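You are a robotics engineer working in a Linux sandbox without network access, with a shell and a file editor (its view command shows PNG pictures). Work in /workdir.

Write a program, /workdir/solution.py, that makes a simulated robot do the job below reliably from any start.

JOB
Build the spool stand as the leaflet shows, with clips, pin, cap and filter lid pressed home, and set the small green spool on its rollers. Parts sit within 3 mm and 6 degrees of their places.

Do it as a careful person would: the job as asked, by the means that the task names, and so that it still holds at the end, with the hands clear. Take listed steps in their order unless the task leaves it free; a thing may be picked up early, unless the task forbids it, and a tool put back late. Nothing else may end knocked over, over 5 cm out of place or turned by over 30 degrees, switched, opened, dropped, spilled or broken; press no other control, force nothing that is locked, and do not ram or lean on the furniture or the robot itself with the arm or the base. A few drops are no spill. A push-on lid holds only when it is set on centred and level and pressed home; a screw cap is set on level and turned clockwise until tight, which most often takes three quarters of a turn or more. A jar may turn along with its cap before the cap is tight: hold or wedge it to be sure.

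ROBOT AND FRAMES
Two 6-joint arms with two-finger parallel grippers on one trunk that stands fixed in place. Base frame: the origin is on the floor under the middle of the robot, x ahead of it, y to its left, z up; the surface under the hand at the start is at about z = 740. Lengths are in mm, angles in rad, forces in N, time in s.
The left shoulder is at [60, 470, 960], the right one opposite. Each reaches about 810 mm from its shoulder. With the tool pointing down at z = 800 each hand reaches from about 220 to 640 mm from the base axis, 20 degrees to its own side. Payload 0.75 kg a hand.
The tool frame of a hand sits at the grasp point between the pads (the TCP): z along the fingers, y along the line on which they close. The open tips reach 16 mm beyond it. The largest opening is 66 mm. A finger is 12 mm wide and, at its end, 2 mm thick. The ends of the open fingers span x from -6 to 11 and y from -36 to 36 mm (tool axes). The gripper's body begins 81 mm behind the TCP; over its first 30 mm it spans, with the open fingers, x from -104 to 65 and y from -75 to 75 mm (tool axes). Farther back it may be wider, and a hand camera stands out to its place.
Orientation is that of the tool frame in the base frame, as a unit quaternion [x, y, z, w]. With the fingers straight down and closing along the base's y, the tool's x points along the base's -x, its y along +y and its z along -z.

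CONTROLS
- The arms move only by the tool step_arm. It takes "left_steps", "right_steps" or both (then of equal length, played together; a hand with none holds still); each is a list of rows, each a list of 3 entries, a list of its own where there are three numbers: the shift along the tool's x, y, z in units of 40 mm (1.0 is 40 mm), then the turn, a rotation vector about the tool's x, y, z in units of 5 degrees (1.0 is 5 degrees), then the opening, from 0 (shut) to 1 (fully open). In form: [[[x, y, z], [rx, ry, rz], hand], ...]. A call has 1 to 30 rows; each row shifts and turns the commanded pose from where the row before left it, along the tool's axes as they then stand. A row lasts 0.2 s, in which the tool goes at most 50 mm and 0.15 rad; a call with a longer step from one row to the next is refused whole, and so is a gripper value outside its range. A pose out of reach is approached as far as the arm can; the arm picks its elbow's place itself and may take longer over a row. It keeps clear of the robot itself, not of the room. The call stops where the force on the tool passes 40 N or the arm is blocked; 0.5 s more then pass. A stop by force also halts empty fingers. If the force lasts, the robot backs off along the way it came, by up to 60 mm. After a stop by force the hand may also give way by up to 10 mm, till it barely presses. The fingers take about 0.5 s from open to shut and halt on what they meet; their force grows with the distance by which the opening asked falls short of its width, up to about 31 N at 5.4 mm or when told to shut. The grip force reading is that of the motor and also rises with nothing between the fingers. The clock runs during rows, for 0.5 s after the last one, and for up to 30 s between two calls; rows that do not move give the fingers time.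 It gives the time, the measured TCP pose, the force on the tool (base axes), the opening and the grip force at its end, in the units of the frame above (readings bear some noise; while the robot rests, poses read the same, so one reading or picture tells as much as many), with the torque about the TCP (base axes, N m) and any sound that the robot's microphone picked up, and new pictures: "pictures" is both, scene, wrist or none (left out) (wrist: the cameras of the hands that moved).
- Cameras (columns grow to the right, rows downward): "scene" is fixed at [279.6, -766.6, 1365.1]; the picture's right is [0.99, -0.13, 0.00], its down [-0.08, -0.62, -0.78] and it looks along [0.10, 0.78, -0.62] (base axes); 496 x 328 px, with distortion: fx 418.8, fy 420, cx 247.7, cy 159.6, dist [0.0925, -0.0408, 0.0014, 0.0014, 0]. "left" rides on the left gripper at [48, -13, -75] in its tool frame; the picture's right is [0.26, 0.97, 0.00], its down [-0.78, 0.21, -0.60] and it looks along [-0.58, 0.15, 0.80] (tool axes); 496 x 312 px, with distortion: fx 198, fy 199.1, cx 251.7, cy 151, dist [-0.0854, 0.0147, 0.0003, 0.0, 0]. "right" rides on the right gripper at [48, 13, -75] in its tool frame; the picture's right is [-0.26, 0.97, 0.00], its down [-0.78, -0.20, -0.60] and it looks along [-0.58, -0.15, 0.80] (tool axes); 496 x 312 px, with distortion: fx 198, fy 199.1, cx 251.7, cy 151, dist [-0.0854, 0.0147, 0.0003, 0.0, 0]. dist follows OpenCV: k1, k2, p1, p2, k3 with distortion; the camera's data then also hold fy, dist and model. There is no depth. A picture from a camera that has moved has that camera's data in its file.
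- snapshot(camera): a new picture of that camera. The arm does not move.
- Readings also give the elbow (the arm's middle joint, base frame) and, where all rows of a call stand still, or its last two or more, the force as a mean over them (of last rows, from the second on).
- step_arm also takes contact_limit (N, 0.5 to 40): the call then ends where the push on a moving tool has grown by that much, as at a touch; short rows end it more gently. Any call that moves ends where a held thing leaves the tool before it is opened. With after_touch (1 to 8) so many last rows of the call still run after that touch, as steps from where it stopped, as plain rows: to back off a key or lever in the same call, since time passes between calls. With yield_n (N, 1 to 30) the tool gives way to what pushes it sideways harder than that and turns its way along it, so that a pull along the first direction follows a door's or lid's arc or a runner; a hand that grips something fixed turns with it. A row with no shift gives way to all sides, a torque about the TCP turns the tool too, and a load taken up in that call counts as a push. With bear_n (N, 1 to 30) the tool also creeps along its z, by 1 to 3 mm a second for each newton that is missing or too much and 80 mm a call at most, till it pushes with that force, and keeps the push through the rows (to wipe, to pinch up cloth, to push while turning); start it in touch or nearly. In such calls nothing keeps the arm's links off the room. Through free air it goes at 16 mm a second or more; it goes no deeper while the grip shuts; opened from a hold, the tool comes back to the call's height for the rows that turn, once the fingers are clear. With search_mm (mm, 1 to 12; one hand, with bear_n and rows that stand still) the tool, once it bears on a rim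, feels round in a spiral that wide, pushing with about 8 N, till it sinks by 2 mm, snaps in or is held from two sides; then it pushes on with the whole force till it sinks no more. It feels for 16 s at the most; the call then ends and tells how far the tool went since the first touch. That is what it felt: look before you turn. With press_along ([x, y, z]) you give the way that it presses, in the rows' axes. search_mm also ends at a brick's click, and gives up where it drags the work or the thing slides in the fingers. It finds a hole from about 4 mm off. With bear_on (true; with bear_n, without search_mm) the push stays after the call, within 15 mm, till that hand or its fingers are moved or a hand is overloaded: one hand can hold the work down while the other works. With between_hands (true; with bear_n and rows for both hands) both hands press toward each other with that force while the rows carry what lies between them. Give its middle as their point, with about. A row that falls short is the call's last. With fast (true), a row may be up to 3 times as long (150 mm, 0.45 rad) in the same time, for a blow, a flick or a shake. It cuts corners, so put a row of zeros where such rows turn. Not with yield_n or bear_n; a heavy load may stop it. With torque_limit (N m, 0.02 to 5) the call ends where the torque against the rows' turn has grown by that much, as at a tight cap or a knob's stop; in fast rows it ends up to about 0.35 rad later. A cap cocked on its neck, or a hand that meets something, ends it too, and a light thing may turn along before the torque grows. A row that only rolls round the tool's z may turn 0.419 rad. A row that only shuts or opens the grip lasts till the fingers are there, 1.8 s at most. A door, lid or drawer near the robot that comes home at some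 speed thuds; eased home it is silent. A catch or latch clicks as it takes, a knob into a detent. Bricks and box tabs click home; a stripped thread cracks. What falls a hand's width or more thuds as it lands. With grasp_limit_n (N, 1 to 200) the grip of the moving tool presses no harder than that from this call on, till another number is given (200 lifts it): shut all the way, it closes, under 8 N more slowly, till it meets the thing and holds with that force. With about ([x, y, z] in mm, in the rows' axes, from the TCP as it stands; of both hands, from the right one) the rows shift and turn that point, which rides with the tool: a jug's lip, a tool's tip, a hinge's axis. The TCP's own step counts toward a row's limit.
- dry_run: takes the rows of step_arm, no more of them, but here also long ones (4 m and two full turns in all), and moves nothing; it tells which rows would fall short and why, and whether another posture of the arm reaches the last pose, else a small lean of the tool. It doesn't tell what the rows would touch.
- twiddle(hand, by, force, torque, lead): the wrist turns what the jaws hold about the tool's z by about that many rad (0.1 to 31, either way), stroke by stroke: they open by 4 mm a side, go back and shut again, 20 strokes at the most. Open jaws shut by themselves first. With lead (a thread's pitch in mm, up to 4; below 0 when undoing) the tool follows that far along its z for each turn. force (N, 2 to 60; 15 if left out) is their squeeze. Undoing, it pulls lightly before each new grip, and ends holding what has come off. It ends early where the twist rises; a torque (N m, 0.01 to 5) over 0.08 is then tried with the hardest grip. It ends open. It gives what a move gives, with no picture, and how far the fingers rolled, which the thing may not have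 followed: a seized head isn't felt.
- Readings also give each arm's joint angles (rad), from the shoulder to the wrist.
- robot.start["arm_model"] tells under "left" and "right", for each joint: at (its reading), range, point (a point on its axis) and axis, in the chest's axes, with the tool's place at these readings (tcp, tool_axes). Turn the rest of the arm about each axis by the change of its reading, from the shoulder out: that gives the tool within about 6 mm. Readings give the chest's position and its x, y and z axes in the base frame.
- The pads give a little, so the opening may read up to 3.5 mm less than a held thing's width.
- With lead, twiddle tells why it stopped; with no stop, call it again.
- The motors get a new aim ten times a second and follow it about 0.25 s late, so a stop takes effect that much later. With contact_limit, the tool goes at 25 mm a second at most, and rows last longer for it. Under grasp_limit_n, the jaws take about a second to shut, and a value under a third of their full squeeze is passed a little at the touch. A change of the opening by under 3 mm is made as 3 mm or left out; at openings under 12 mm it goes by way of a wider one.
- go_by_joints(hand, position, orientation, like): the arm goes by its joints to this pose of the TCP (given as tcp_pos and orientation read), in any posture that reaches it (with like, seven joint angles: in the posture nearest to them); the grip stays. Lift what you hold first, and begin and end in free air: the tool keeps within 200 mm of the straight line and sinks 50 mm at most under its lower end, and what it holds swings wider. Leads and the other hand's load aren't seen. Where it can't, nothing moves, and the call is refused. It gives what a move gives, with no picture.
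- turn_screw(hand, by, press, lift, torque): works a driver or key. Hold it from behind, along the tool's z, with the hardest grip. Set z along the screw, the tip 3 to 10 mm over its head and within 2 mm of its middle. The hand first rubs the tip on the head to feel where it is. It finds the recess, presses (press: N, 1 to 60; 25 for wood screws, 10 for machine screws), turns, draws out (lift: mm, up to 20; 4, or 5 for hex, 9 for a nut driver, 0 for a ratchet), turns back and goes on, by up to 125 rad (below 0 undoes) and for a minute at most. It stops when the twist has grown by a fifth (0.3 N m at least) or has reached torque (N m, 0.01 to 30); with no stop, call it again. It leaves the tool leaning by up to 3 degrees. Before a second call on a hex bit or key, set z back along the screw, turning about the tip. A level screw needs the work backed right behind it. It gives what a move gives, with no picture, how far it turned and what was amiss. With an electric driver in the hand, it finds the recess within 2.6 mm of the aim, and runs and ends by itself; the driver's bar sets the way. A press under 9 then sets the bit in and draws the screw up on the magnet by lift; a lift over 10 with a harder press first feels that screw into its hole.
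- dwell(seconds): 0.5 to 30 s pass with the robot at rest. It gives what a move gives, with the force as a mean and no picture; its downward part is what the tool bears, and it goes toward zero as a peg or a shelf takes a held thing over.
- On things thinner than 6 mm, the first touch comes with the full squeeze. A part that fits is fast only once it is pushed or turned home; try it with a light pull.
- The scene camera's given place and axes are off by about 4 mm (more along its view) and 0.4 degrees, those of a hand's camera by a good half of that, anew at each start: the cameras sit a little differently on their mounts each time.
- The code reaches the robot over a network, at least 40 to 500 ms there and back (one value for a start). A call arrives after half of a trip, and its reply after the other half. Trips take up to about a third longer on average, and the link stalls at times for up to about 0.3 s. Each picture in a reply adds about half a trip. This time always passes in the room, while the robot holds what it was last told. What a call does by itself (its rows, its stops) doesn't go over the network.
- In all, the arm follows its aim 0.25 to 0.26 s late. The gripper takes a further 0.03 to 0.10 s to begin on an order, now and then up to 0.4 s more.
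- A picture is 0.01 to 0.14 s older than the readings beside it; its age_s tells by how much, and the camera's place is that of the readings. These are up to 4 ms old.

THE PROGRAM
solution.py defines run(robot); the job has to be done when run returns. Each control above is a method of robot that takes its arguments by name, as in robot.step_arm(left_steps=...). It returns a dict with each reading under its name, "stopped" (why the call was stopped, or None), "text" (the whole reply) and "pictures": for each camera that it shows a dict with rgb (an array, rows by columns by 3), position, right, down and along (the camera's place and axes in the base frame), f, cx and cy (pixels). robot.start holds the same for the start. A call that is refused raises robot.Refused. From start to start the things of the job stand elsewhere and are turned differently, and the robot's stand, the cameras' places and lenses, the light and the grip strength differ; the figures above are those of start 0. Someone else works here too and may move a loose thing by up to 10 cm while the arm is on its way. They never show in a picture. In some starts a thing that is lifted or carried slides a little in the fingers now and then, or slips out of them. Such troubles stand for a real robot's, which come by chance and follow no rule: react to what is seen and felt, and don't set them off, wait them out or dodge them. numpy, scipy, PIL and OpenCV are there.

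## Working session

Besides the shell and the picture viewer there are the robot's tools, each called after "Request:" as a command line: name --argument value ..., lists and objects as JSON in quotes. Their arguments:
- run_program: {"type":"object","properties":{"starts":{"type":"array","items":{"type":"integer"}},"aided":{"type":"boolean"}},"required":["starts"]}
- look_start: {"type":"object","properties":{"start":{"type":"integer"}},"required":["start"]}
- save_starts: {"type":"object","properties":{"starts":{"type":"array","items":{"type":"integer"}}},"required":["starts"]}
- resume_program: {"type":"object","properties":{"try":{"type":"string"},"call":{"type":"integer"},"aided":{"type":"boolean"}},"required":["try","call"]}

Start 0 reads:
time_s: 0.0
left_tcp_pos: [284.6, 49.8, 1046.3]
left_orientation: [0.002, 1.0, 0.009, -0.005]
left_contact_force: [0.7, -1.2, 0.6]
left_torque: [0.03, -0.01, -0.01]
left_opening: 66.0
left_finger_force: 0.1
left_joint angles: [1.079, 0.45, 0.0, 0.981, 0.002, 1.733, 1.075]
left_elbow: [147.1, 308.0, 1204.1]
right_tcp_pos: [344.7, -237.0, 1049.2]
right_orientation: [-0.001, 1.0, -0.006, -0.007]
right_contact_force: [-0.6, 0.1, -0.1]
right_torque: [0.0, 0.01, -0.01]
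right_opening: 66.0
right_finger_force: 0.1
right_joint angles: [0.686, 0.042, 0.0, 1.559, 0.0, 1.562, 0.682]
right_elbow: [116.0, -423.9, 1257.1]
chest position: [0.1, 0.2, 960.2]
chest axes: [[1.0, 0.0004, 0.0], [-0.0004, 1.0, 0.0], [0.0, 0.0, 1.0]]
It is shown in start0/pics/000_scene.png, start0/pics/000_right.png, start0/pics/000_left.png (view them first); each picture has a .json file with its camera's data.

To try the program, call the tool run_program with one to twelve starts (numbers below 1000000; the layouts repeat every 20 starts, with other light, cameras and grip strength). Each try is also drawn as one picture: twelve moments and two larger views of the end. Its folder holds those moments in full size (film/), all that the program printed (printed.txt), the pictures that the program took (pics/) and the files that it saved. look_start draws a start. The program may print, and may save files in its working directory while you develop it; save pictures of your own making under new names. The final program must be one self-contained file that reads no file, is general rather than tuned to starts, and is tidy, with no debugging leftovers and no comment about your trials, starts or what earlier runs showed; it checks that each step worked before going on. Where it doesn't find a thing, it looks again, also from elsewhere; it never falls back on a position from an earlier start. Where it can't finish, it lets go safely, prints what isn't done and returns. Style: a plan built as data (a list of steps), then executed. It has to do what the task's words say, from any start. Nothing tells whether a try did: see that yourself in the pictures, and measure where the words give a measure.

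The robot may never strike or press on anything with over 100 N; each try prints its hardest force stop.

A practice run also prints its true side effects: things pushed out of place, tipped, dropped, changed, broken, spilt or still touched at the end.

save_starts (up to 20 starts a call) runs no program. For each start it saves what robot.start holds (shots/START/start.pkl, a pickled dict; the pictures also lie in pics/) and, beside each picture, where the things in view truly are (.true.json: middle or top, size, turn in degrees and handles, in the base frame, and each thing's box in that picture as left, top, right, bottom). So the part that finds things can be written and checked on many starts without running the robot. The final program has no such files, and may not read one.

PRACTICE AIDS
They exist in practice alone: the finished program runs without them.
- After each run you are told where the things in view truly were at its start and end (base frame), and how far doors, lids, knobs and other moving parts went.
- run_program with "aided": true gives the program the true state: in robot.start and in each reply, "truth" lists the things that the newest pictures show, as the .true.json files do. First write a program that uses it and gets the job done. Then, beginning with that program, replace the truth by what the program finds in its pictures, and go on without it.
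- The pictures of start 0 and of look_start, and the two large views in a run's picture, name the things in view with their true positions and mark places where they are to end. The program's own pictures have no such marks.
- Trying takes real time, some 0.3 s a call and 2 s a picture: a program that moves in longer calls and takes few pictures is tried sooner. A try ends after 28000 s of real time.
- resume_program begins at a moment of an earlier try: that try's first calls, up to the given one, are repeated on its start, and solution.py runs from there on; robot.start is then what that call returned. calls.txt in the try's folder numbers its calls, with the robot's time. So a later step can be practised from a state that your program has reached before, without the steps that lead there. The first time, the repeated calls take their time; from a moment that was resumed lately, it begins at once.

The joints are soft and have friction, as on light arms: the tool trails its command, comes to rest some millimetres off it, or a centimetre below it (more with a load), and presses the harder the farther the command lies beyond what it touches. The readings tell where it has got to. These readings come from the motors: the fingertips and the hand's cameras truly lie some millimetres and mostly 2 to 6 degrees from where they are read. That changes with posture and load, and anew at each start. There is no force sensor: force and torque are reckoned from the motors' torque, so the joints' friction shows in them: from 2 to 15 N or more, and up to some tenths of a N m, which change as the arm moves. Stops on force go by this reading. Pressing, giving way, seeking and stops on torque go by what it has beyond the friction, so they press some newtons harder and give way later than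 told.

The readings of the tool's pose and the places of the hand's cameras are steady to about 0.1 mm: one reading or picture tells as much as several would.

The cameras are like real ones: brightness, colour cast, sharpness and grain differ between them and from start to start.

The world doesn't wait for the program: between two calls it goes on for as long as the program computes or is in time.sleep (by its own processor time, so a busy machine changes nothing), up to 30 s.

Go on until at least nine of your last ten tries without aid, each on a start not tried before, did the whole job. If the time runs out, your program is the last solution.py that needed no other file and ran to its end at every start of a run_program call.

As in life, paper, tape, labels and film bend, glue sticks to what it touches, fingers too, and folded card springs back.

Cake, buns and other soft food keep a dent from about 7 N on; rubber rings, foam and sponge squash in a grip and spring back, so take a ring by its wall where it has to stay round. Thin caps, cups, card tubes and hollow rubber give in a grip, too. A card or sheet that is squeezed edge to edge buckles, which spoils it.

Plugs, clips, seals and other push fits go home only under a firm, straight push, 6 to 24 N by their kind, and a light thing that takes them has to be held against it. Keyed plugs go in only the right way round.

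```bash
cd /workdir; ls -laR . | head -50; cat start0/pics/*.json; nproc; free -g; python3 -c "import cv2, scipy, numpy; print(cv2.__version__, scipy.__version__, numpy.__version__)"; pip list 2>/dev/null
```

```text
.:
total 16
drwxr-xr-x  4 agent agent 4096 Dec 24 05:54 .
drwxr-xr-x 22 root  root  4096 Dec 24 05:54 ..
drwxr-xr-x  2 agent agent 4096 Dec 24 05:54 pics
drwxr-xr-x  3 agent agent 4096 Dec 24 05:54 start0

./pics:
total 8
drwxr-xr-x 2 agent agent 4096 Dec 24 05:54 .
drwxr-xr-x 4 agent agent 4096 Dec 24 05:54 ..

./start0:
total 12
drwxr-xr-x 3 agent agent 4096 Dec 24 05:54 .
drwxr-xr-x 4 agent agent 4096 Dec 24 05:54 ..
drwxr-xr-x 2 agent agent 4096 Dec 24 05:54 pics

./start0/pics:
total 712
drwxr-xr-x 2 agent agent   4096 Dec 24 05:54 .
drwxr-xr-x 3 agent agent   4096 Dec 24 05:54 ..
-rw-r--r-- 1 agent agent    270 Jan  1  1970 000_left.json
-rw-r--r-- 1 agent agent 248805 Jan  1  1970 000_left.png
-rw-r--r-- 1 agent agent    274 Jan  1  1970 000_right.json
-rw-r--r-- 1 agent agent 213209 Jan  1  1970 000_right.png
-rw-r--r-- 1 agent agent    274 Jan  1  1970 000_scene.json
-rw-r--r-- 1 agent agent 240221 Jan  1  1970 000_scene.png
{"position": [238.5, 35.2, 1123.1], "right": [-0.2545, 0.9668, 0.0213], "down": [0.7828, 0.1931, 0.5915], "along": [0.5677, 0.1671, -0.8061], "f": 198.0, "cx": 251.7, "cy": 151.0, "fy": 199.1, "dist": [-0.0854, 0.0147, 0.0003, 0.0, 0], "model": "radial", "age_s": 0.105}{"position": [297.2, -224.2, 1126.0], "right": [0.2521, 0.9676, -0.0167], "down": [0.7853, -0.1946, 0.5878], "along": [0.5655, -0.1612, -0.8089], "f": 198.0, "cx": 251.7, "cy": 151.0, "fy": 199.1, "dist": [-0.0854, 0.0147, 0.0003, 0.0, 0], "model": "radial", "age_s": 0.102}{"position": [279.6, -766.6, 1365.1], "right": [0.9918, -0.1275, 0.0], "down": [-0.0792, -0.6164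, -0.7834], "along": [0.0999, 0.777, -0.6215], "f": 418.8, "cx": 247.7, "cy": 159.6, "fy": 420.0, "dist": [0.0925, -0.0408, 0.0014, 0.0014, 0], "model": "radial", "age_s": 0.098}2
               total        used        free      shared  buff/cache   available
Mem:               3           0           3           0           0           3
Swap:              0           0           0
4.12.0 1.16.1 2.3.5
```

View /workdir/start0/pics/000_scene.png

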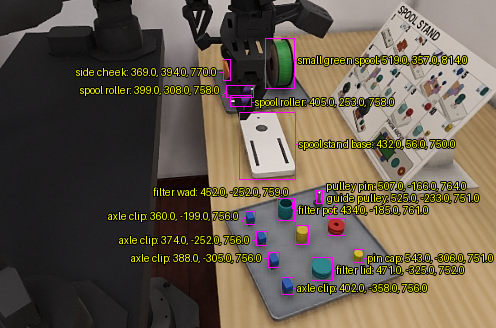

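View /workdir/start0/pics/000_right.png

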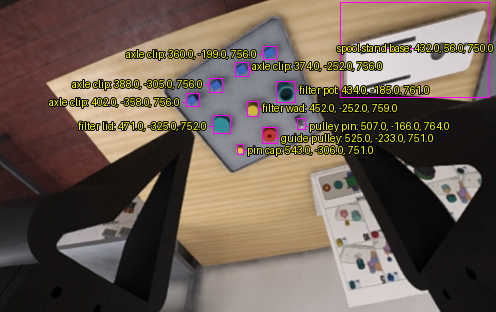

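View /workdir/start0/pics/000_left.png

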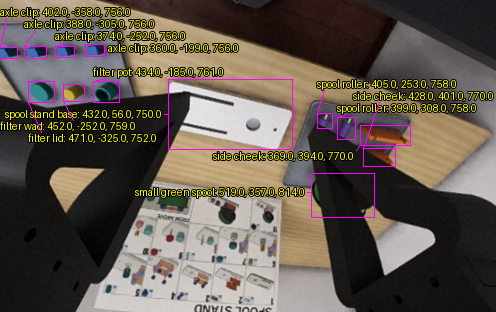

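Request:
save_starts --starts '[0,1,2,3,4,5,6,7,8,9,10,11,12,13,14,15,16,17,18,19]'

```text
shots/0: start.pkl, pics/000_scene.true.json, pics/000_right.true.json, pics/000_left.true.json
shots/1: start.pkl, pics/000_scene.true.json, pics/000_right.true.json, pics/000_left.true.json
shots/2: start.pkl, pics/000_scene.true.json, pics/000_right.true.json, pics/000_left.true.json
shots/3: start.pkl, pics/000_scene.true.json, pics/000_right.true.json, pics/000_left.true.json
shots/4: start.pkl, pics/000_scene.true.json, pics/000_right.true.json, pics/000_left.true.json
shots/5: start.pkl, pics/000_scene.true.json, pics/000_right.true.json, pics/000_left.true.json
shots/6: start.pkl, pics/000_scene.true.json, pics/000_right.true.json, pics/000_left.true.json
shots/7: start.pkl, pics/000_scene.true.json, pics/000_right.true.json, pics/000_left.true.json
shots/8: start.pkl, pics/000_scene.true.json, pics/000_right.true.json, pics/000_left.true.json
shots/9: start.pkl, pics/000_scene.true.json, pics/000_right.true.json, pics/000_left.true.json
shots/10: start.pkl, pics/000_scene.true.json, pics/000_right.true.json, pics/000_left.true.json
shots/11: start.pkl, pics/000_scene.true.json, pics/000_right.true.json, pics/000_left.true.json
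shots/12: start.pkl, pics/000_scene.true.json, pics/000_right.true.json, pics/000_left.true.json
shots/13: start.pkl, pics/000_scene.true.json, pics/000_right.true.json, pics/000_left.true.json
shots/14: start.pkl, pics/000_scene.true.json, pics/000_right.true.json, pics/000_left.true.json
shots/15: start.pkl, pics/000_scene.true.json, pics/000_right.true.json, pics/000_left.true.json
shots/16: start.pkl, pics/000_scene.true.json, pics/000_right.true.json, pics/000_left.true.json
shots/17: start.pkl, pics/000_scene.true.json, pics/000_right.true.json, pics/000_left.true.json
shots/18: start.pkl, pics/000_scene.true.json, pics/000_right.true.json, pics/000_left.true.json
shots/19: start.pkl, pics/000_scene.true.json, pics/000_right.true.json, pics/000_left.true.json
```

Request:
look_start --start 1

```text
time_s: 0.0
left_tcp_pos: [280.7, 68.5, 1083.9]
left_orientation: [0.003, 1.0, 0.01, -0.006]
left_contact_force: [-0.6, 0.0, 0.5]
left_torque: [0.04, 0.0, 0.02]
left_opening: 66.1
left_finger_force: 0.1
left_joint angles: [1.068, 0.398, 0.0, 0.937, 0.002, 1.829, 1.061]
left_elbow: [142.0, 320.1, 1214.1]
right_tcp_pos: [400.7, -230.6, 983.5]
right_orientation: [-0.002, 1.0, -0.006, -0.009]
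right_contact_force: [-0.3, -0.7, 0.2]
right_torque: [0.0, 0.02, -0.01]
right_opening: 66.1
right_finger_force: 0.1
right_joint angles: [0.613, 0.227, 0.0, 1.531, 0.0, 1.405, 0.609]
right_elbow: [163.2, -398.2, 1239.1]
chest position: [0.0, 0.1, 960.0]
chest axes: [[1.0, 0.0, 0.0], [0.0, 1.0, 0.0], [0.0, 0.0, 1.0]]
pictures: runs/002_start1/pics/000_scene.png, runs/002_start1/pics/000_right.png, runs/002_start1/pics/000_left.png
```

```bash
cd /workdir; ls -R shots/0 runs; cat shots/0/pics/000_scene.true.json; echo; python3 -c "
import pickle
d=pickle.load(open('shots/0/start.pkl','rb'))
for k,v in d.items():
    if k=='pictures':
        for c,p in v.items(): print(c,{a:(b if a!='rgb' else b.shape) for a,b in p.items()})
    else: print(k,repr(v))
"
```

```text
runs:
002_start1

runs/002_start1:
pics

runs/002_start1/pics:
000_left.json
000_left.png
000_right.json
000_right.png
000_scene.json
000_scene.png

shots/0:
pics
start.pkl

shots/0/pics:
000_left.json
000_left.png
000_left.true.json
000_right.json
000_right.png
000_right.true.json
000_scene.json
000_scene.png
000_scene.true.json
{"time_s": 0.0, "things": [{"name": "spool stand base", "centre": [432.0, 56.0, 750.0], "size": [245.0, 100.0, 20.0], "yaw": 91.0, "tilt": 0, "foot_top_z": [740.0, 760.0], "box": [239, 112, 295, 179]}, {"name": "side cheek", "centre": [369.0, 394.0, 770.0], "size": [99.0, 8.0, 52.0], "yaw": -84.0, "tilt": 0, "foot_top_z": [744.0, 796.0], "box": [223, 59, 230, 80]}, {"name": "spool roller", "centre": [399.0, 308.0, 758.0], "size": [28.0, 28.0, 80.0], "yaw": -84.0, "tilt": 90, "foot_top_z": [743.0, 773.0], "box": [226, 85, 253, 97]}, {"name": "side cheek", "centre": [428.0, 401.0, 770.0], "size": [99.0, 8.0, 52.0], "yaw": -84.0, "tilt": 0, "foot_top_z": [744.0, 796.0]}, {"name": "spool roller",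 "centre": [405.0, 253.0, 758.0], "size": [28.0, 28.0, 80.0], "yaw": -84.0, "tilt": 90, "foot_top_z": [743.0, 773.0], "box": [230, 95, 251, 106]}, {"name": "filter pot", "centre": [434.0, -185.0, 761.0], "size": [30.0, 30.0, 34.0], "yaw": -75.0, "tilt": 0, "foot_top_z": [744.0, 778.0], "box": [277, 198, 294, 220]}, {"name": "filter wad", "centre": [452.0, -252.0, 759.0], "size": [22.0, 22.0, 30.0], "yaw": -75.0, "tilt": 0, "foot_top_z": [744.0, 774.0], "box": [295, 225, 308, 244]}, {"name": "guide pulley", "centre": [525.0, -233.0, 751.0], "size": [32.0, 32.0, 14.0], "yaw": -75.0, "tilt": 0, "foot_top_z": [744.0, 758.0], "box": [327, 218, 345, 235]}, {"name": "small green spool", "centre": [519.0, 357.0, 814.0], "size": [140.0, 45.0, 140.0], "yaw": -84.0, "tilt": 1, "foot_top_z": [742.0, 886.0], "box": [265, 38, 294, 88]}, {"name": "axle clip", "centre": [360.0, -199.0, 756.0], "size": [18.0, 14.0, 24.0], "yaw": -75.0, "tilt": 0, "foot_top_z": [744.0, 768.0], "box": [245, 211, 255, 224]}, {"name": "axle clip", "centre": [374.0, -252.0, 756.0], "size": [18.0, 14.0, 24.0], "yaw": -75.0, "tilt": 0, "foot_top_z": [744.0, 768.0], "box": [256, 231, 267, 245]}, {"name": "axle clip", "centre": [388.0, -305.0, 756.0], "size": [18.0, 14.0, 24.0], "yaw": -75.0, "tilt": 0, "foot_top_z": [744.0, 768.0], "box": [268, 252, 279, 267]}, {"name": "axle clip", "centre": [402.0, -358.0, 756.0], "size": [18.0, 14.0, 24.0], "yaw": -75.0, "tilt": 0, "foot_top_z": [744.0, 768.0], "box": [281, 277, 293, 294]}, {"name": "filter lid", "centre": [471.0, -325.0, 752.0], "size": [36.0, 36.0, 16.0], "yaw": -75.0, "tilt": 0, "foot_top_z": [744.0, 760.0], "box": [311, 257, 332, 280]}, {"name": "pulley pin", "centre": [507.0, -166.0, 764.0], "size": [8.0, 8.0, 40.0], "yaw": -75.0, "tilt": 0, "foot_top_z":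 [744.0, 784.0], "box": [316, 190, 322, 203]}, {"name": "pin cap", "centre": [543.0, -306.0, 751.0], "size": [16.0, 16.0, 15.0], "yaw": -75.0, "tilt": 0, "foot_top_z": [744.0, 759.0], "box": [353, 249, 363, 262]}]}
stopped None
text 'time_s: 0.0\nleft_tcp_pos: [284.6, 49.8, 1046.3]\nleft_orientation: [0.002, 1.0, 0.009, -0.005]\nleft_contact_force: [0.7, -1.2, 0.6]\nleft_torque: [0.03, -0.01, -0.01]\nleft_opening: 66.0\nleft_finger_force: 0.1\nleft_joint angles: [1.079, 0.45, 0.0, 0.981, 0.002, 1.733, 1.075]\nleft_elbow: [147.1, 308.0, 1204.1]\nright_tcp_pos: [344.7, -237.0, 1049.2]\nright_orientation: [-0.001, 1.0, -0.006, -0.007]\nright_contact_force: [-0.6, 0.1, -0.1]\nright_torque: [0.0, 0.01, -0.01]\nright_opening: 66.0\nright_finger_force: 0.1\nright_joint angles: [0.686, 0.042, 0.0, 1.559, 0.0, 1.562, 0.682]\nright_elbow: [116.0, -423.9, 1257.1]\nchest position: [0.1, 0.2, 960.2]\nchest axes: [[1.0, 0.0004, 0.0], [-0.0004, 1.0, 0.0], [0.0, 0.0, 1.0]]'
time_s 0.0
left_tcp_pos [284.6, 49.8, 1046.3]
left_orientation [0.002, 1.0, 0.009, -0.005]
left_contact_force [0.7, -1.2, 0.6]
left_torque [0.03, -0.01, -0.01]
left_opening 66.0
left_finger_force 0.1
left_joint angles [1.079, 0.45, 0.0, 0.981, 0.002, 1.733, 1.075]
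left_elbow [147.1, 308.0, 1204.1]
right_tcp_pos [344.7, -237.0, 1049.2]
right_orientation [-0.001, 1.0, -0.006, -0.007]
right_contact_force [-0.6, 0.1, -0.1]
right_torque [0.0, 0.01, -0.01]
right_opening 66.0
right_finger_force 0.1
right_joint angles [0.686, 0.042, 0.0, 1.559, 0.0, 1.562, 0.682]
right_elbow [116.0, -423.9, 1257.1]
chest position [0.1, 0.2, 960.2]
chest axes [[1.0, 0.0004, 0.0], [-0.0004, 1.0, 0.0], [0.0, 0.0, 1.0]]
scene {'position': array([ 279.6, -766.6, 1365.1]), 'right': array([ 0.9918, -0.1275,  0.    ]), 'down': array([-0.0792, -0.6164, -0.7834]), 'along': array([ 0.0999,  0.777 , -0.6215]), 'f': 418.8, 'cx': 247.7, 'cy': 159.6, 'fy': 420.0, 'dist': array([ 0.0925, -0.0408,  0.0014,  0.0014,  0.    ]), 'model': 'radial', 'age_s': 0.098, 'rgb': (328, 496, 3)}
right {'position': array([ 297.2, -224.2, 1126. ]), 'right': array([ 0.2521,  0.9676, -0.0167]), 'down': array([ 0.7853, -0.1946,  0.5878]), 'along': array([ 0.5655, -0.1612, -0.8089]), 'f': 198.0, 'cx': 251.7, 'cy': 151.0, 'fy': 199.1, 'dist': array([-0.0854,  0.0147,  0.0003,  0.    ,  0.    ]), 'model': 'radial', 'age_s': 0.102, 'rgb': (312, 496, 3)}
left {'position': array([ 238.5,   35.2, 1123.1]), 'right': array([-0.2545,  0.9668,  0.0213]), 'down': array([0.7828, 0.1931, 0.5915]), 'along': array([ 0.5677,  0.1671, -0.8061]), 'f': 198.0, 'cx': 251.7, 'cy': 151.0, 'fy': 199.1, 'dist': array([-0.0854,  0.0147,  0.0003,  0.    ,  0.    ]), 'model': 'radial', 'age_s': 0.105, 'rgb': (312, 496, 3)}
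arm_model {'left': {'at': [1.07931, 0.44977, 0.0, 0.9807, 0.0014, 1.73398, 1.07547], 'range': [[-3.05433, 3.05433], [-1.81514, 1.22173], [0.0, 0.0], [0.03491, 3.10669], [-3.05433, 3.05433], [-1.8326, 2.19911], [-3.05433, 3.05433]], 'point': [[60.0, 470.0, -48.0], [60.0, 470.0, 0.0], [60.0, 470.0, 0.0], [146.9, 307.7, 244.3], [240.3, 133.1, 272.2], [287.1, 45.8, 286.2], [285.8, 47.9, 181.5]], 'axis': [[0.0, 0.0, -1.0], [0.8816, 0.4719, 0.0], [0.0, 0.0, 0.0], [0.8816, 0.4719, 0.0], [-0.4673, 0.873, -0.1398], [0.8817, 0.4718, -0.0013], [0.0119, -0.0195, 0.9997]], 'slides': [False, False, False, False, False, False, False], 'tcp': [284.7, 49.7, 86.5], 'tool_axes': [[-0.9999, 0.0032, 0.0112], [0.0034, 0.9998, 0.0194], [-0.0111, 0.0195, -0.9997]]}, 'right': {'at': [0.68574, 0.04102, 0.0, 1.55771, -0.00017, 1.56259, 0.68295], 'range': [[-3.05433, 3.05433], [-1.81514, 1.22173], [0.0, 0.0], [0.03491, 3.10669], [-3.05433, 3.05433], [-1.8326, 2.19911], [-3.05433, 3.05433]], 'point': [[60.0, -470.0, -48.1], [60.0, -470.0, 0.0], [60.0, -470.0, 0.0], [115.6, -424.5, 297.3], [270.3, -297.9, 291.7], [347.7, -234.6, 288.9], [346.1, -235.9, 184.2]], 'axis': [[0.0, 0.0, 1.0], [-0.6333, 0.7739, 0.0], [0.0, 0.0, 0.0], [-0.6333, 0.7739, 0.0], [0.7736, 0.6331, -0.028], [-0.6333, 0.7739, -0.0002], [-0.0152, -0.0126, -0.9998]], 'slides': [False, False, False, False, False, False, False], 'tcp': [344.7, -237.1, 89.2], 'tool_axes': [[-0.9999, -0.0019, 0.0144], [-0.0021, 0.9999, -0.0126], [-0.0144, -0.0126, -0.9998]]}}
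```

View /workdir/runs/002_start1/pics/000_scene.png

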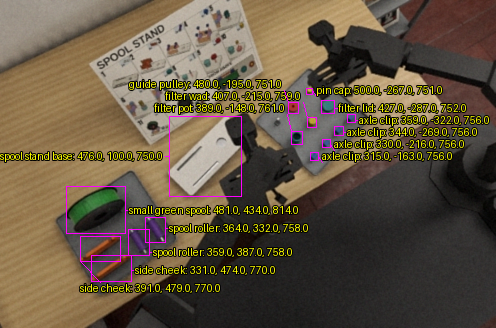

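```bash
cd /workdir; mkdir -p tmp; cat > tools_montage.py <<'E'
import sys, cv2, numpy as np
def montage(files, out, cols, scale=1.0, labels=None):
    ims=[cv2.imread(f) if isinstance(f,str) else f for f in files]
    ims=[cv2.resize(i,None,fx=scale,fy=scale,interpolation=cv2.INTER_CUBIC if scale>1 else cv2.INTER_AREA) for i in ims]
    h=max(i.shape[0] for i in ims); w=max(i.shape[1] for i in ims)
    rows=(len(ims)+cols-1)//cols
    M=np.zeros((rows*h,cols*w,3),np.uint8)
    for k,i in enumerate(ims):
        r,c=divmod(k,cols); M[r*h:r*h+i.shape[0],c*w:c*w+i.shape[1]]=i
        t=labels[k] if labels else (files[k].split('/')[-1] if isinstance(files[k],str) else str(k))
        cv2.putText(M,str(t),(c*w+3,r*h+14),0,0.45,(0,255,255),1)
    cv2.imwrite(out,M)
if __name__=='__main__':
    montage(sys.argv[4:],sys.argv[1],int(sys.argv[2]),float(sys.argv[3]))
E
python3 -c "
from tools_montage import *
montage([f'shots/{i}/pics/000_scene.png' for i in range(20)],'tmp/scenes.png',4,1.0,list(range(20)))
import json,pickle
for i in range(20):
    d=pickle.load(open(f'shots/{i}/start.pkl','rb'))
    T={}
    for c in ['scene','left','right']:
        for t in json.load(open(f'shots/{i}/pics/000_{c}.true.json'))['things']:
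            T[(t['name'],tuple(t['centre']))]=t
    print(i,'cam',d['pictures']['scene']['position'],d['pictures']['scene']['f'],d['pictures']['scene']['rgb'].shape,'L',d['left_tcp_pos'],'R',d['right_tcp_pos'], len(T))
    for k,t in sorted(T.items()):
        if i<3 or t['name'] in ('spool stand base','small green spool','filter wad'): print('    ',t['name'],t['centre'],t['size'],t['yaw'],t['tilt'])
"
```

```text
0 cam [ 279.6 -766.6 1365.1] 418.8 (328, 496, 3) L [284.6, 49.8, 1046.3] R [344.7, -237.0, 1049.2] 16
     axle clip [360.0, -199.0, 756.0] [18.0, 14.0, 24.0] -75.0 0
     axle clip [374.0, -252.0, 756.0] [18.0, 14.0, 24.0] -75.0 0
     axle clip [388.0, -305.0, 756.0] [18.0, 14.0, 24.0] -75.0 0
     axle clip [402.0, -358.0, 756.0] [18.0, 14.0, 24.0] -75.0 0
     filter lid [471.0, -325.0, 752.0] [36.0, 36.0, 16.0] -75.0 0
     filter pot [434.0, -185.0, 761.0] [30.0, 30.0, 34.0] -75.0 0
     filter wad [452.0, -252.0, 759.0] [22.0, 22.0, 30.0] -75.0 0
     guide pulley [525.0, -233.0, 751.0] [32.0, 32.0, 14.0] -75.0 0
     pin cap [543.0, -306.0, 751.0] [16.0, 16.0, 15.0] -75.0 0
     pulley pin [507.0, -166.0, 764.0] [8.0, 8.0, 40.0] -75.0 0
     side cheek [369.0, 394.0, 770.0] [99.0, 8.0, 52.0] -84.0 0
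     side cheek [428.0, 401.0, 770.0] [99.0, 8.0, 52.0] -84.0 0
     small green spool [519.0, 357.0, 814.0] [140.0, 45.0, 140.0] -84.0 1
     spool roller [399.0, 308.0, 758.0] [28.0, 28.0, 80.0] -84.0 90
     spool roller [405.0, 253.0, 758.0] [28.0, 28.0, 80.0] -84.0 90
     spool stand base [432.0, 56.0, 750.0] [245.0, 100.0, 20.0] 91.0 0
1 cam [ 150.9  156.2 1852.9] 383.1 (328, 496, 3) L [280.7, 68.5, 1083.9] R [400.7, -230.6, 983.5] 16
     axle clip [315.0, -163.0, 756.0] [18.0, 14.0, 24.0] -75.0 0
     axle clip [330.0, -216.0, 756.0] [18.0, 14.0, 24.0] -75.0 0
     axle clip [344.0, -269.0, 756.0] [18.0, 14.0, 24.0] -75.0 0
     axle clip [359.0, -322.0, 756.0] [18.0, 14.0, 24.0] -75.0 0
     filter lid [427.0, -287.0, 752.0] [36.0, 36.0, 16.0] -75.0 0
     filter pot [389.0, -148.0, 761.0] [30.0, 30.0, 34.0] -75.0 0
     filter wad [407.0, -215.0, 759.0] [22.0, 22.0, 30.0] -75.0 0
     guide pulley [480.0, -195.0, 751.0] [32.0, 32.0, 14.0] -75.0 0
     pin cap [500.0, -267.0, 751.0] [16.0, 16.0, 15.0] -75.0 0
     pulley pin [461.0, -128.0, 764.0] [8.0, 8.0, 40.0] -75.0 0
     side cheek [331.0, 474.0, 770.0] [99.0, 8.0, 52.0] -85.0 0
     side cheek [391.0, 479.0, 770.0] [99.0, 8.0, 52.0] -85.0 0
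     small green spool [481.0, 434.0, 814.0] [140.0, 45.0, 140.0] -85.0 1
     spool roller [359.0, 387.0, 758.0] [28.0, 28.0, 80.0] -85.0 90
     spool roller [364.0, 332.0, 758.0] [28.0, 28.0, 80.0] -85.0 90
     spool stand base [476.0, 100.0, 750.0] [245.0, 100.0, 20.0] -74.0 0
2 cam [ -91.3  471.7 1697.3] 370.7 (328, 496, 3) L [347.3, 61.5, 992.1] R [348.9, -229.8, 986.1] 16
     axle clip [265.0, -341.0, 756.0] [18.0, 14.0, 24.0] -94.0 0
     axle clip [268.0, -286.0, 756.0] [18.0, 14.0, 24.0] -94.0 0
     axle clip [272.0, -231.0, 756.0] [18.0, 14.0, 24.0] -94.0 0
     axle clip [275.0, -177.0, 756.0] [18.0, 14.0, 24.0] -94.0 0
     filter lid [341.0, -331.0, 752.0] [36.0, 36.0, 16.0] -94.0 0
     filter pot [350.0, -186.0, 761.0] [30.0, 30.0, 34.0] -94.0 0
     filter wad [345.0, -256.0, 759.0] [22.0, 22.0, 30.0] -94.0 0
     guide pulley [420.0, -261.0, 751.0] [32.0, 32.0, 14.0] -94.0 0
     pin cap [415.0, -336.0, 751.0] [16.0, 16.0, 15.0] -94.0 0
     pulley pin [425.0, -191.0, 764.0] [8.0, 8.0, 40.0] -94.0 0
     side cheek [290.0, 416.0, 770.0] [99.0, 8.0, 52.0] -85.0 0
     side cheek [350.0, 421.0, 770.0] [99.0, 8.0, 52.0] -85.0 0
     small green spool [439.0, 375.0, 814.0] [140.0, 45.0, 140.0] -85.0 1
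     spool roller [317.0, 329.0, 758.0] [28.0, 28.0, 80.0] -85.0 90
     spool roller [322.0, 274.0, 758.0] [28.0, 28.0, 80.0] -85.0 90
     spool stand base [427.0, 53.0, 750.0] [245.0, 100.0, 20.0] 108.0 0
3 cam [ 158.7 -921.8 1786.4] 442.0 (328, 496, 3) L [282.3, 61.4, 1056.9] R [361.2, -208.9, 982.7] 16
     filter wad [443.0, -255.0, 759.0] [22.0, 22.0, 30.0] -80.0 0
     small green spool [493.0, 383.0, 814.0] [140.0, 45.0, 140.0] -87.0 1
     spool stand base [486.0, 37.0, 750.0] [245.0, 100.0, 20.0] 67.0 0
4 cam [ 264.1  316.  1777.4] 292.1 (328, 496, 3) L [350.8, 32.6, 985.8] R [334.7, -250.8, 1023.3] 16
     filter wad [446.0, -325.0, 759.0] [22.0, 22.0, 30.0] -98.0 0
     small green spool [523.0, 299.0, 814.0] [140.0, 45.0, 140.0] -93.0 1
     spool stand base [482.0, -9.0, 750.0] [245.0, 100.0, 20.0] 106.0 0
5 cam [  46.1 -768.6 1755.2] 442.0 (328, 496, 3) L [330.8, 126.5, 1055.0] R [329.8, -125.0, 995.7] 16
     filter wad [424.0, -158.0, 759.0] [22.0, 22.0, 30.0] -87.0 0
     small green spool [460.0, 476.0, 814.0] [140.0, 45.0, 140.0] -86.0 1
     spool stand base [409.0, 137.0, 750.0] [245.0, 100.0, 20.0] -95.0 0
6 cam [ 203.9 -693.9 1355.7] 442.0 (328, 496, 3) L [283.1, 59.5, 1045.6] R [403.4, -190.6, 980.1] 16
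     filter wad [478.0, -206.0, 759.0] [22.0, 22.0, 30.0] -96.0 0
     small green spool [548.0, 351.0, 814.0] [140.0, 45.0, 140.0] -88.0 1
     spool stand base [450.0, 57.0, 750.0] [245.0, 100.0, 20.0] 21.0 0
7 cam [ -84.4 -356.7 1623. ] 337.4 (328, 496, 3) L [350.2, 38.6, 953.3] R [385.0, -328.4, 1051.3] 16
     filter wad [419.0, -287.0, 759.0] [22.0, 22.0, 30.0] -83.0 0
     small green spool [464.0, 308.0, 814.0] [140.0, 45.0, 140.0] -78.0 1
     spool stand base [428.0, -7.0, 750.0] [245.0, 100.0, 20.0] 112.0 0
8 cam [  74.5  -97.8 1755.6] 362.3 (328, 496, 3) L [344.0, 77.0, 1004.9] R [440.1, -305.6, 994.8] 16
     filter wad [442.0, -263.0, 759.0] [22.0, 22.0, 30.0] -82.0 0
     small green spool [513.0, 309.0, 814.0] [140.0, 45.0, 140.0] -80.0 1
     spool stand base [447.0, 13.0, 750.0] [245.0, 100.0, 20.0] 153.0 0
9 cam [ 174.7   62.6 1831.6] 404.4 (328, 496, 3) L [281.2, 68.1, 1044.0] R [398.1, -239.8, 1005.8] 16
     filter wad [393.0, -237.0, 759.0] [22.0, 22.0, 30.0] -92.0 0
     small green spool [458.0, 321.0, 814.0] [140.0, 45.0, 140.0] -88.0 1
     spool stand base [422.0, 25.0, 750.0] [245.0, 100.0, 20.0] 23.0 0
10 cam [  -59.4 -1157.9  1287.6] 442.0 (328, 496, 3) L [351.9, 17.1, 952.6] R [403.0, -327.7, 1018.3] 16
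     filter wad [410.0, -296.0, 759.0] [22.0, 22.0, 30.0] -77.0 0
     small green spool [487.0, 303.0, 814.0] [140.0, 45.0, 140.0] -95.0 1
     spool stand base [416.0, 19.0, 750.0] [245.0, 100.0, 20.0] 26.0 0
11 cam [  70.7  240.7 1779.5] 377.6 (328, 496, 3) L [276.2, 86.6, 1053.1] R [346.4, -233.6, 1073.7] 16
     filter wad [450.0, -219.0, 759.0] [22.0, 22.0, 30.0] -87.0 0
     small green spool [506.0, 345.0, 814.0] [140.0, 45.0, 140.0] -95.0 1
     spool stand base [473.0, 44.0, 750.0] [245.0, 100.0, 20.0] -91.0 0
12 cam [  -5.3 -774.7 1911.6] 442.0 (328, 496, 3) L [352.1, 10.6, 973.9] R [354.0, -289.0, 996.1] 16
     filter wad [406.0, -312.0, 759.0] [22.0, 22.0, 30.0] -105.0 0
     small green spool [477.0, 311.0, 814.0] [140.0, 45.0, 140.0] -103.0 1
     spool stand base [341.0, -16.0, 750.0] [245.0, 100.0, 20.0] -98.0 0
13 cam [ -13.6 -375.1 1612.7] 352.7 (328, 496, 3) L [343.3, 81.7, 979.1] R [347.3, -231.9, 983.9] 16
     filter wad [415.0, -236.0, 759.0] [22.0, 22.0, 30.0] -94.0 0
     small green spool [461.0, 331.0, 814.0] [140.0, 45.0, 140.0] -94.0 1
     spool stand base [405.0, -4.0, 750.0] [245.0, 100.0, 20.0] -166.0 0
14 cam [ 248.2 -775.2 1401.3] 426.3 (328, 496, 3) L [285.3, 51.3, 1068.1] R [356.8, -217.0, 1028.4] 16
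     filter wad [404.0, -227.0, 759.0] [22.0, 22.0, 30.0] -87.0 0
     small green spool [475.0, 402.0, 814.0] [140.0, 45.0, 140.0] -89.0 1
     spool stand base [344.0, 90.0, 750.0] [245.0, 100.0, 20.0] 96.0 0
15 cam [  36.5 -656.7 1917.2] 442.0 (328, 496, 3) L [350.4, 35.3, 981.7] R [356.8, -217.3, 997.3] 16
     filter wad [459.0, -270.0, 759.0] [22.0, 22.0, 30.0] -106.0 0
     small green spool [500.0, 330.0, 814.0] [140.0, 45.0, 140.0] -95.0 1
     spool stand base [466.0, 52.0, 750.0] [245.0, 100.0, 20.0] -74.0 0
16 cam [ 288.  -663.1 1526.8] 335.8 (328, 496, 3) L [340.9, 93.6, 985.7] R [428.4, -325.0, 977.9] 16
     filter wad [458.0, -238.0, 759.0] [22.0, 22.0, 30.0] -88.0 0
     small green spool [518.0, 345.0, 814.0] [140.0, 45.0, 140.0] -74.0 1
     spool stand base [484.0, 33.0, 750.0] [245.0, 100.0, 20.0] 47.0 0
17 cam [  -3.3   -5.9 1782.9] 404.7 (328, 496, 3) L [286.1, 44.5, 1062.6] R [414.3, -380.4, 979.0] 16
     filter wad [409.0, -322.0, 759.0] [22.0, 22.0, 30.0] -102.0 0
     small green spool [473.0, 331.0, 814.0] [140.0, 45.0, 140.0] -80.0 1
     spool stand base [396.0, 18.0, 750.0] [245.0, 100.0, 20.0] -140.0 0
18 cam [ 222.7   69.1 1804.1] 425.0 (328, 496, 3) L [351.7, 19.2, 978.5] R [404.3, -358.2, 1004.2] 16
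     filter wad [477.0, -291.0, 759.0] [22.0, 22.0, 30.0] -88.0 0
     small green spool [512.0, 299.0, 814.0] [140.0, 45.0, 140.0] -85.0 1
     spool stand base [429.0, -9.0, 750.0] [245.0, 100.0, 20.0] -52.0 0
19 cam [ 137.2  155.3 1814.9] 404.5 (328, 496, 3) L [343.7, 82.5, 1021.6] R [350.0, -228.7, 1083.5] 16
     filter wad [429.0, -202.0, 759.0] [22.0, 22.0, 30.0] -92.0 0
     small green spool [455.0, 393.0, 814.0] [140.0, 45.0, 140.0] -90.0 1
     spool stand base [333.0, 90.0, 750.0] [245.0, 100.0, 20.0] 81.0 0
```

View /workdir/tmp/scenes.png

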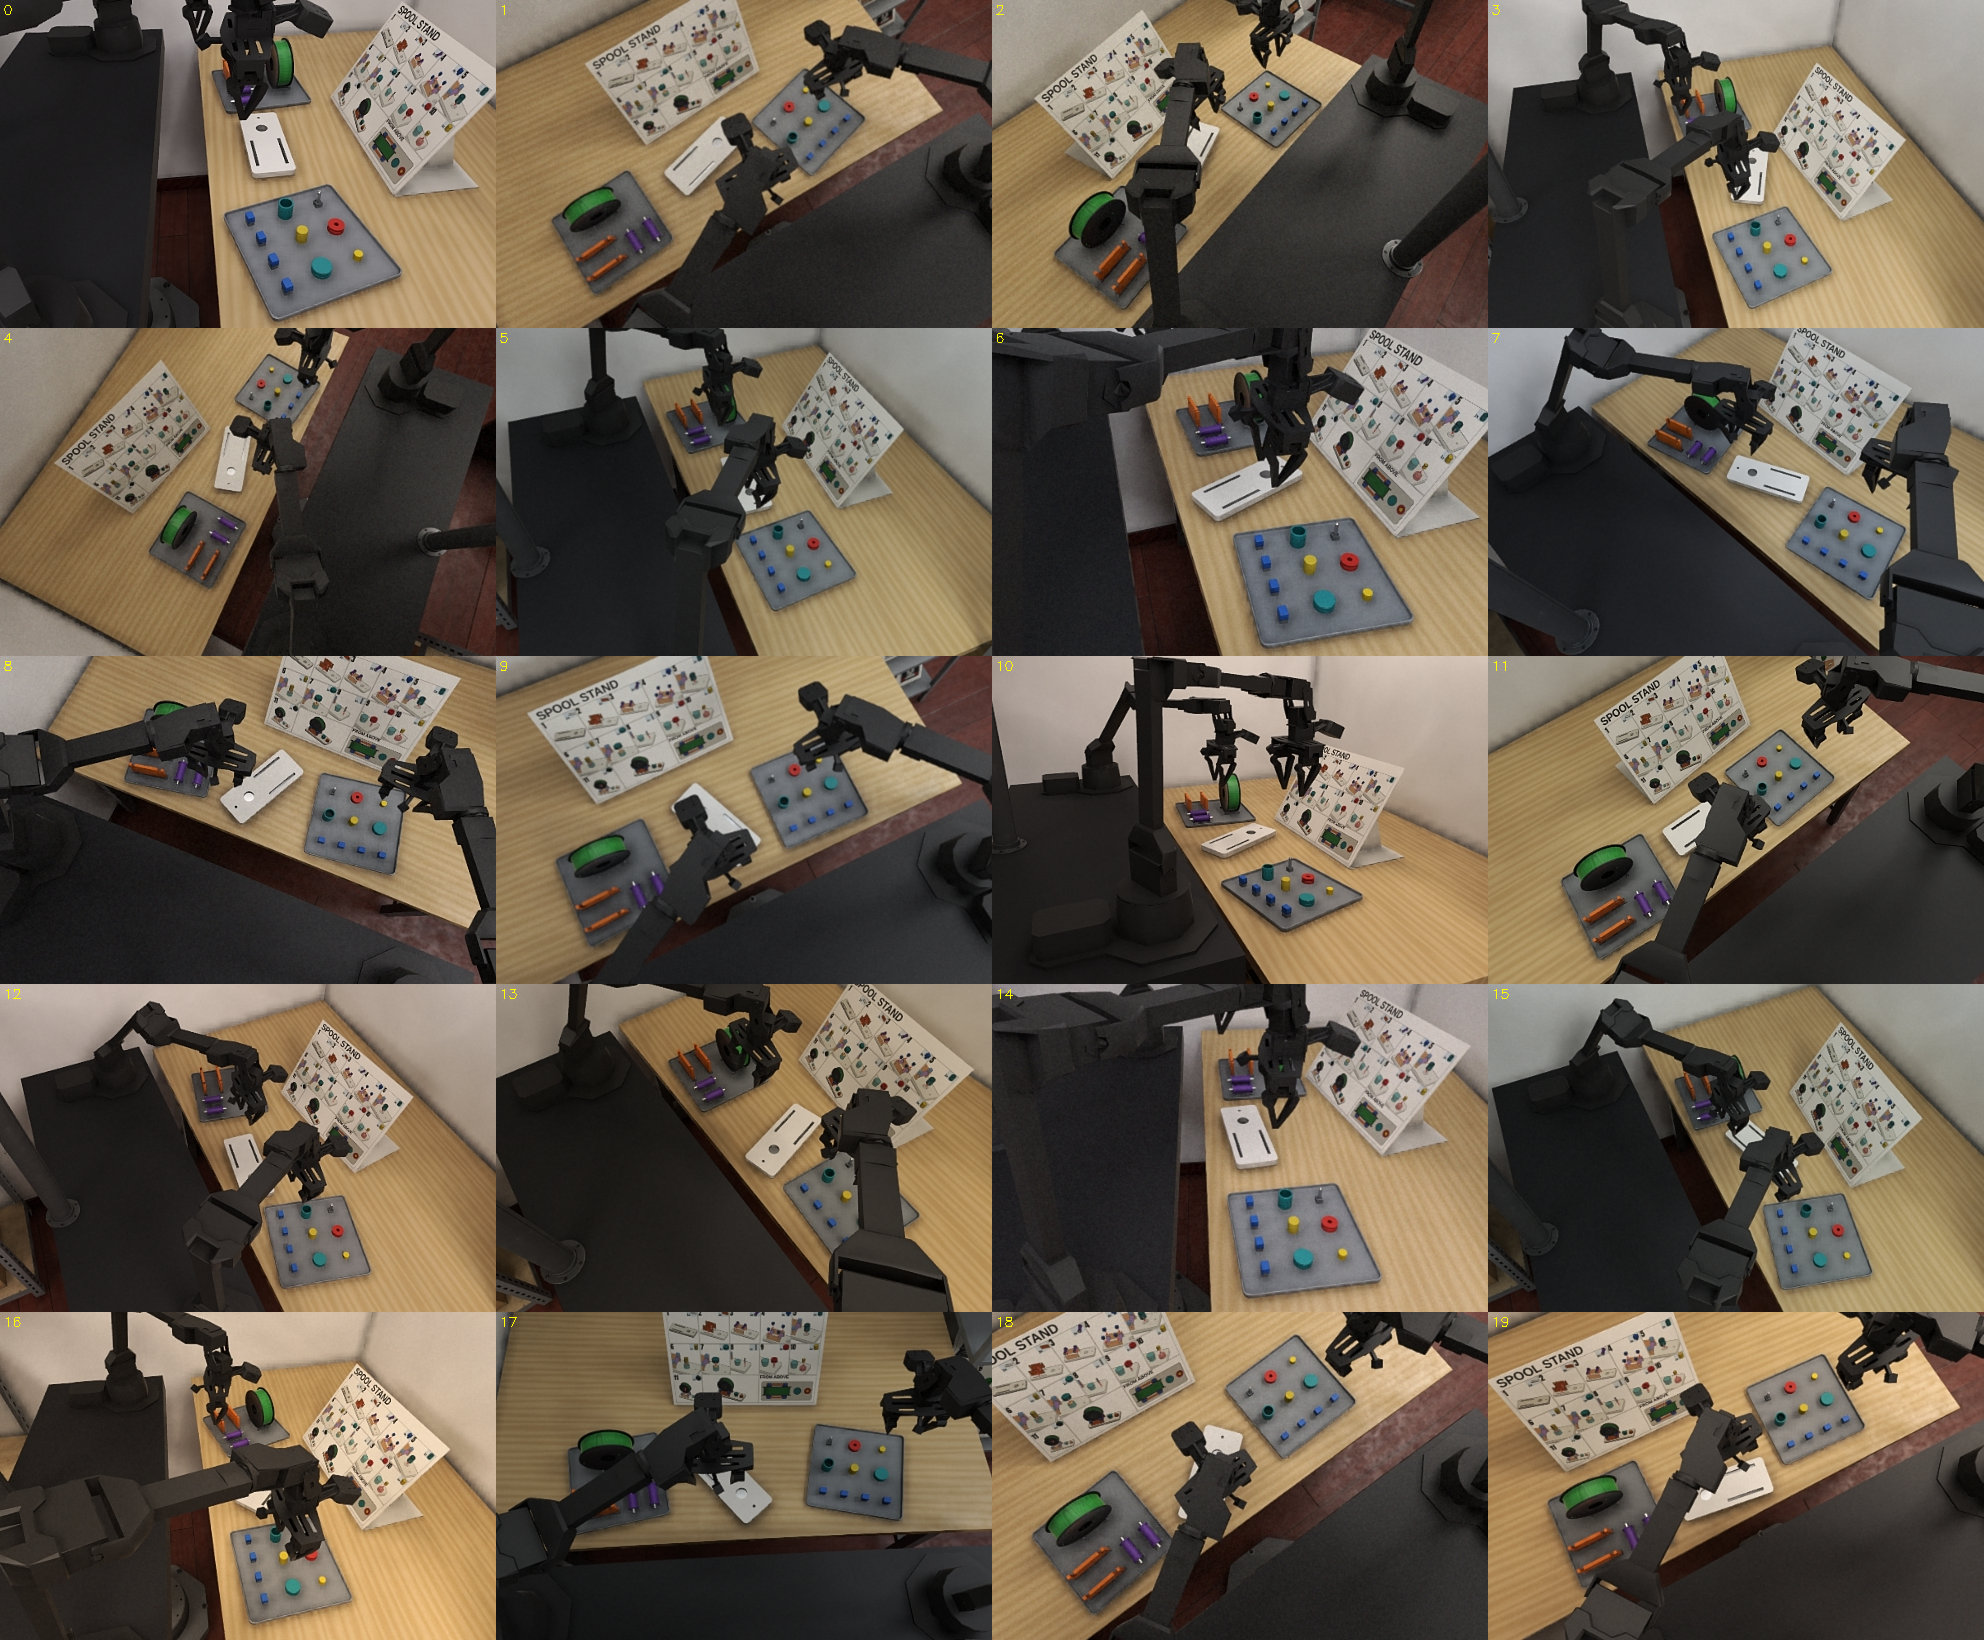

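```bash
cd /workdir; python3 -c "
import cv2,numpy as np,pickle
from tools_montage import *
ims=[]
for i,c in [(0,'left'),(4,'left'),(14,'left'),(17,'left')]:
    im=cv2.imread(f'shots/{i}/pics/000_{c}.png'); ims.append(im[::-1,::-1].copy())
montage(ims,'tmp/a.png',2,2.0)
"
```

```text
(no output)
```

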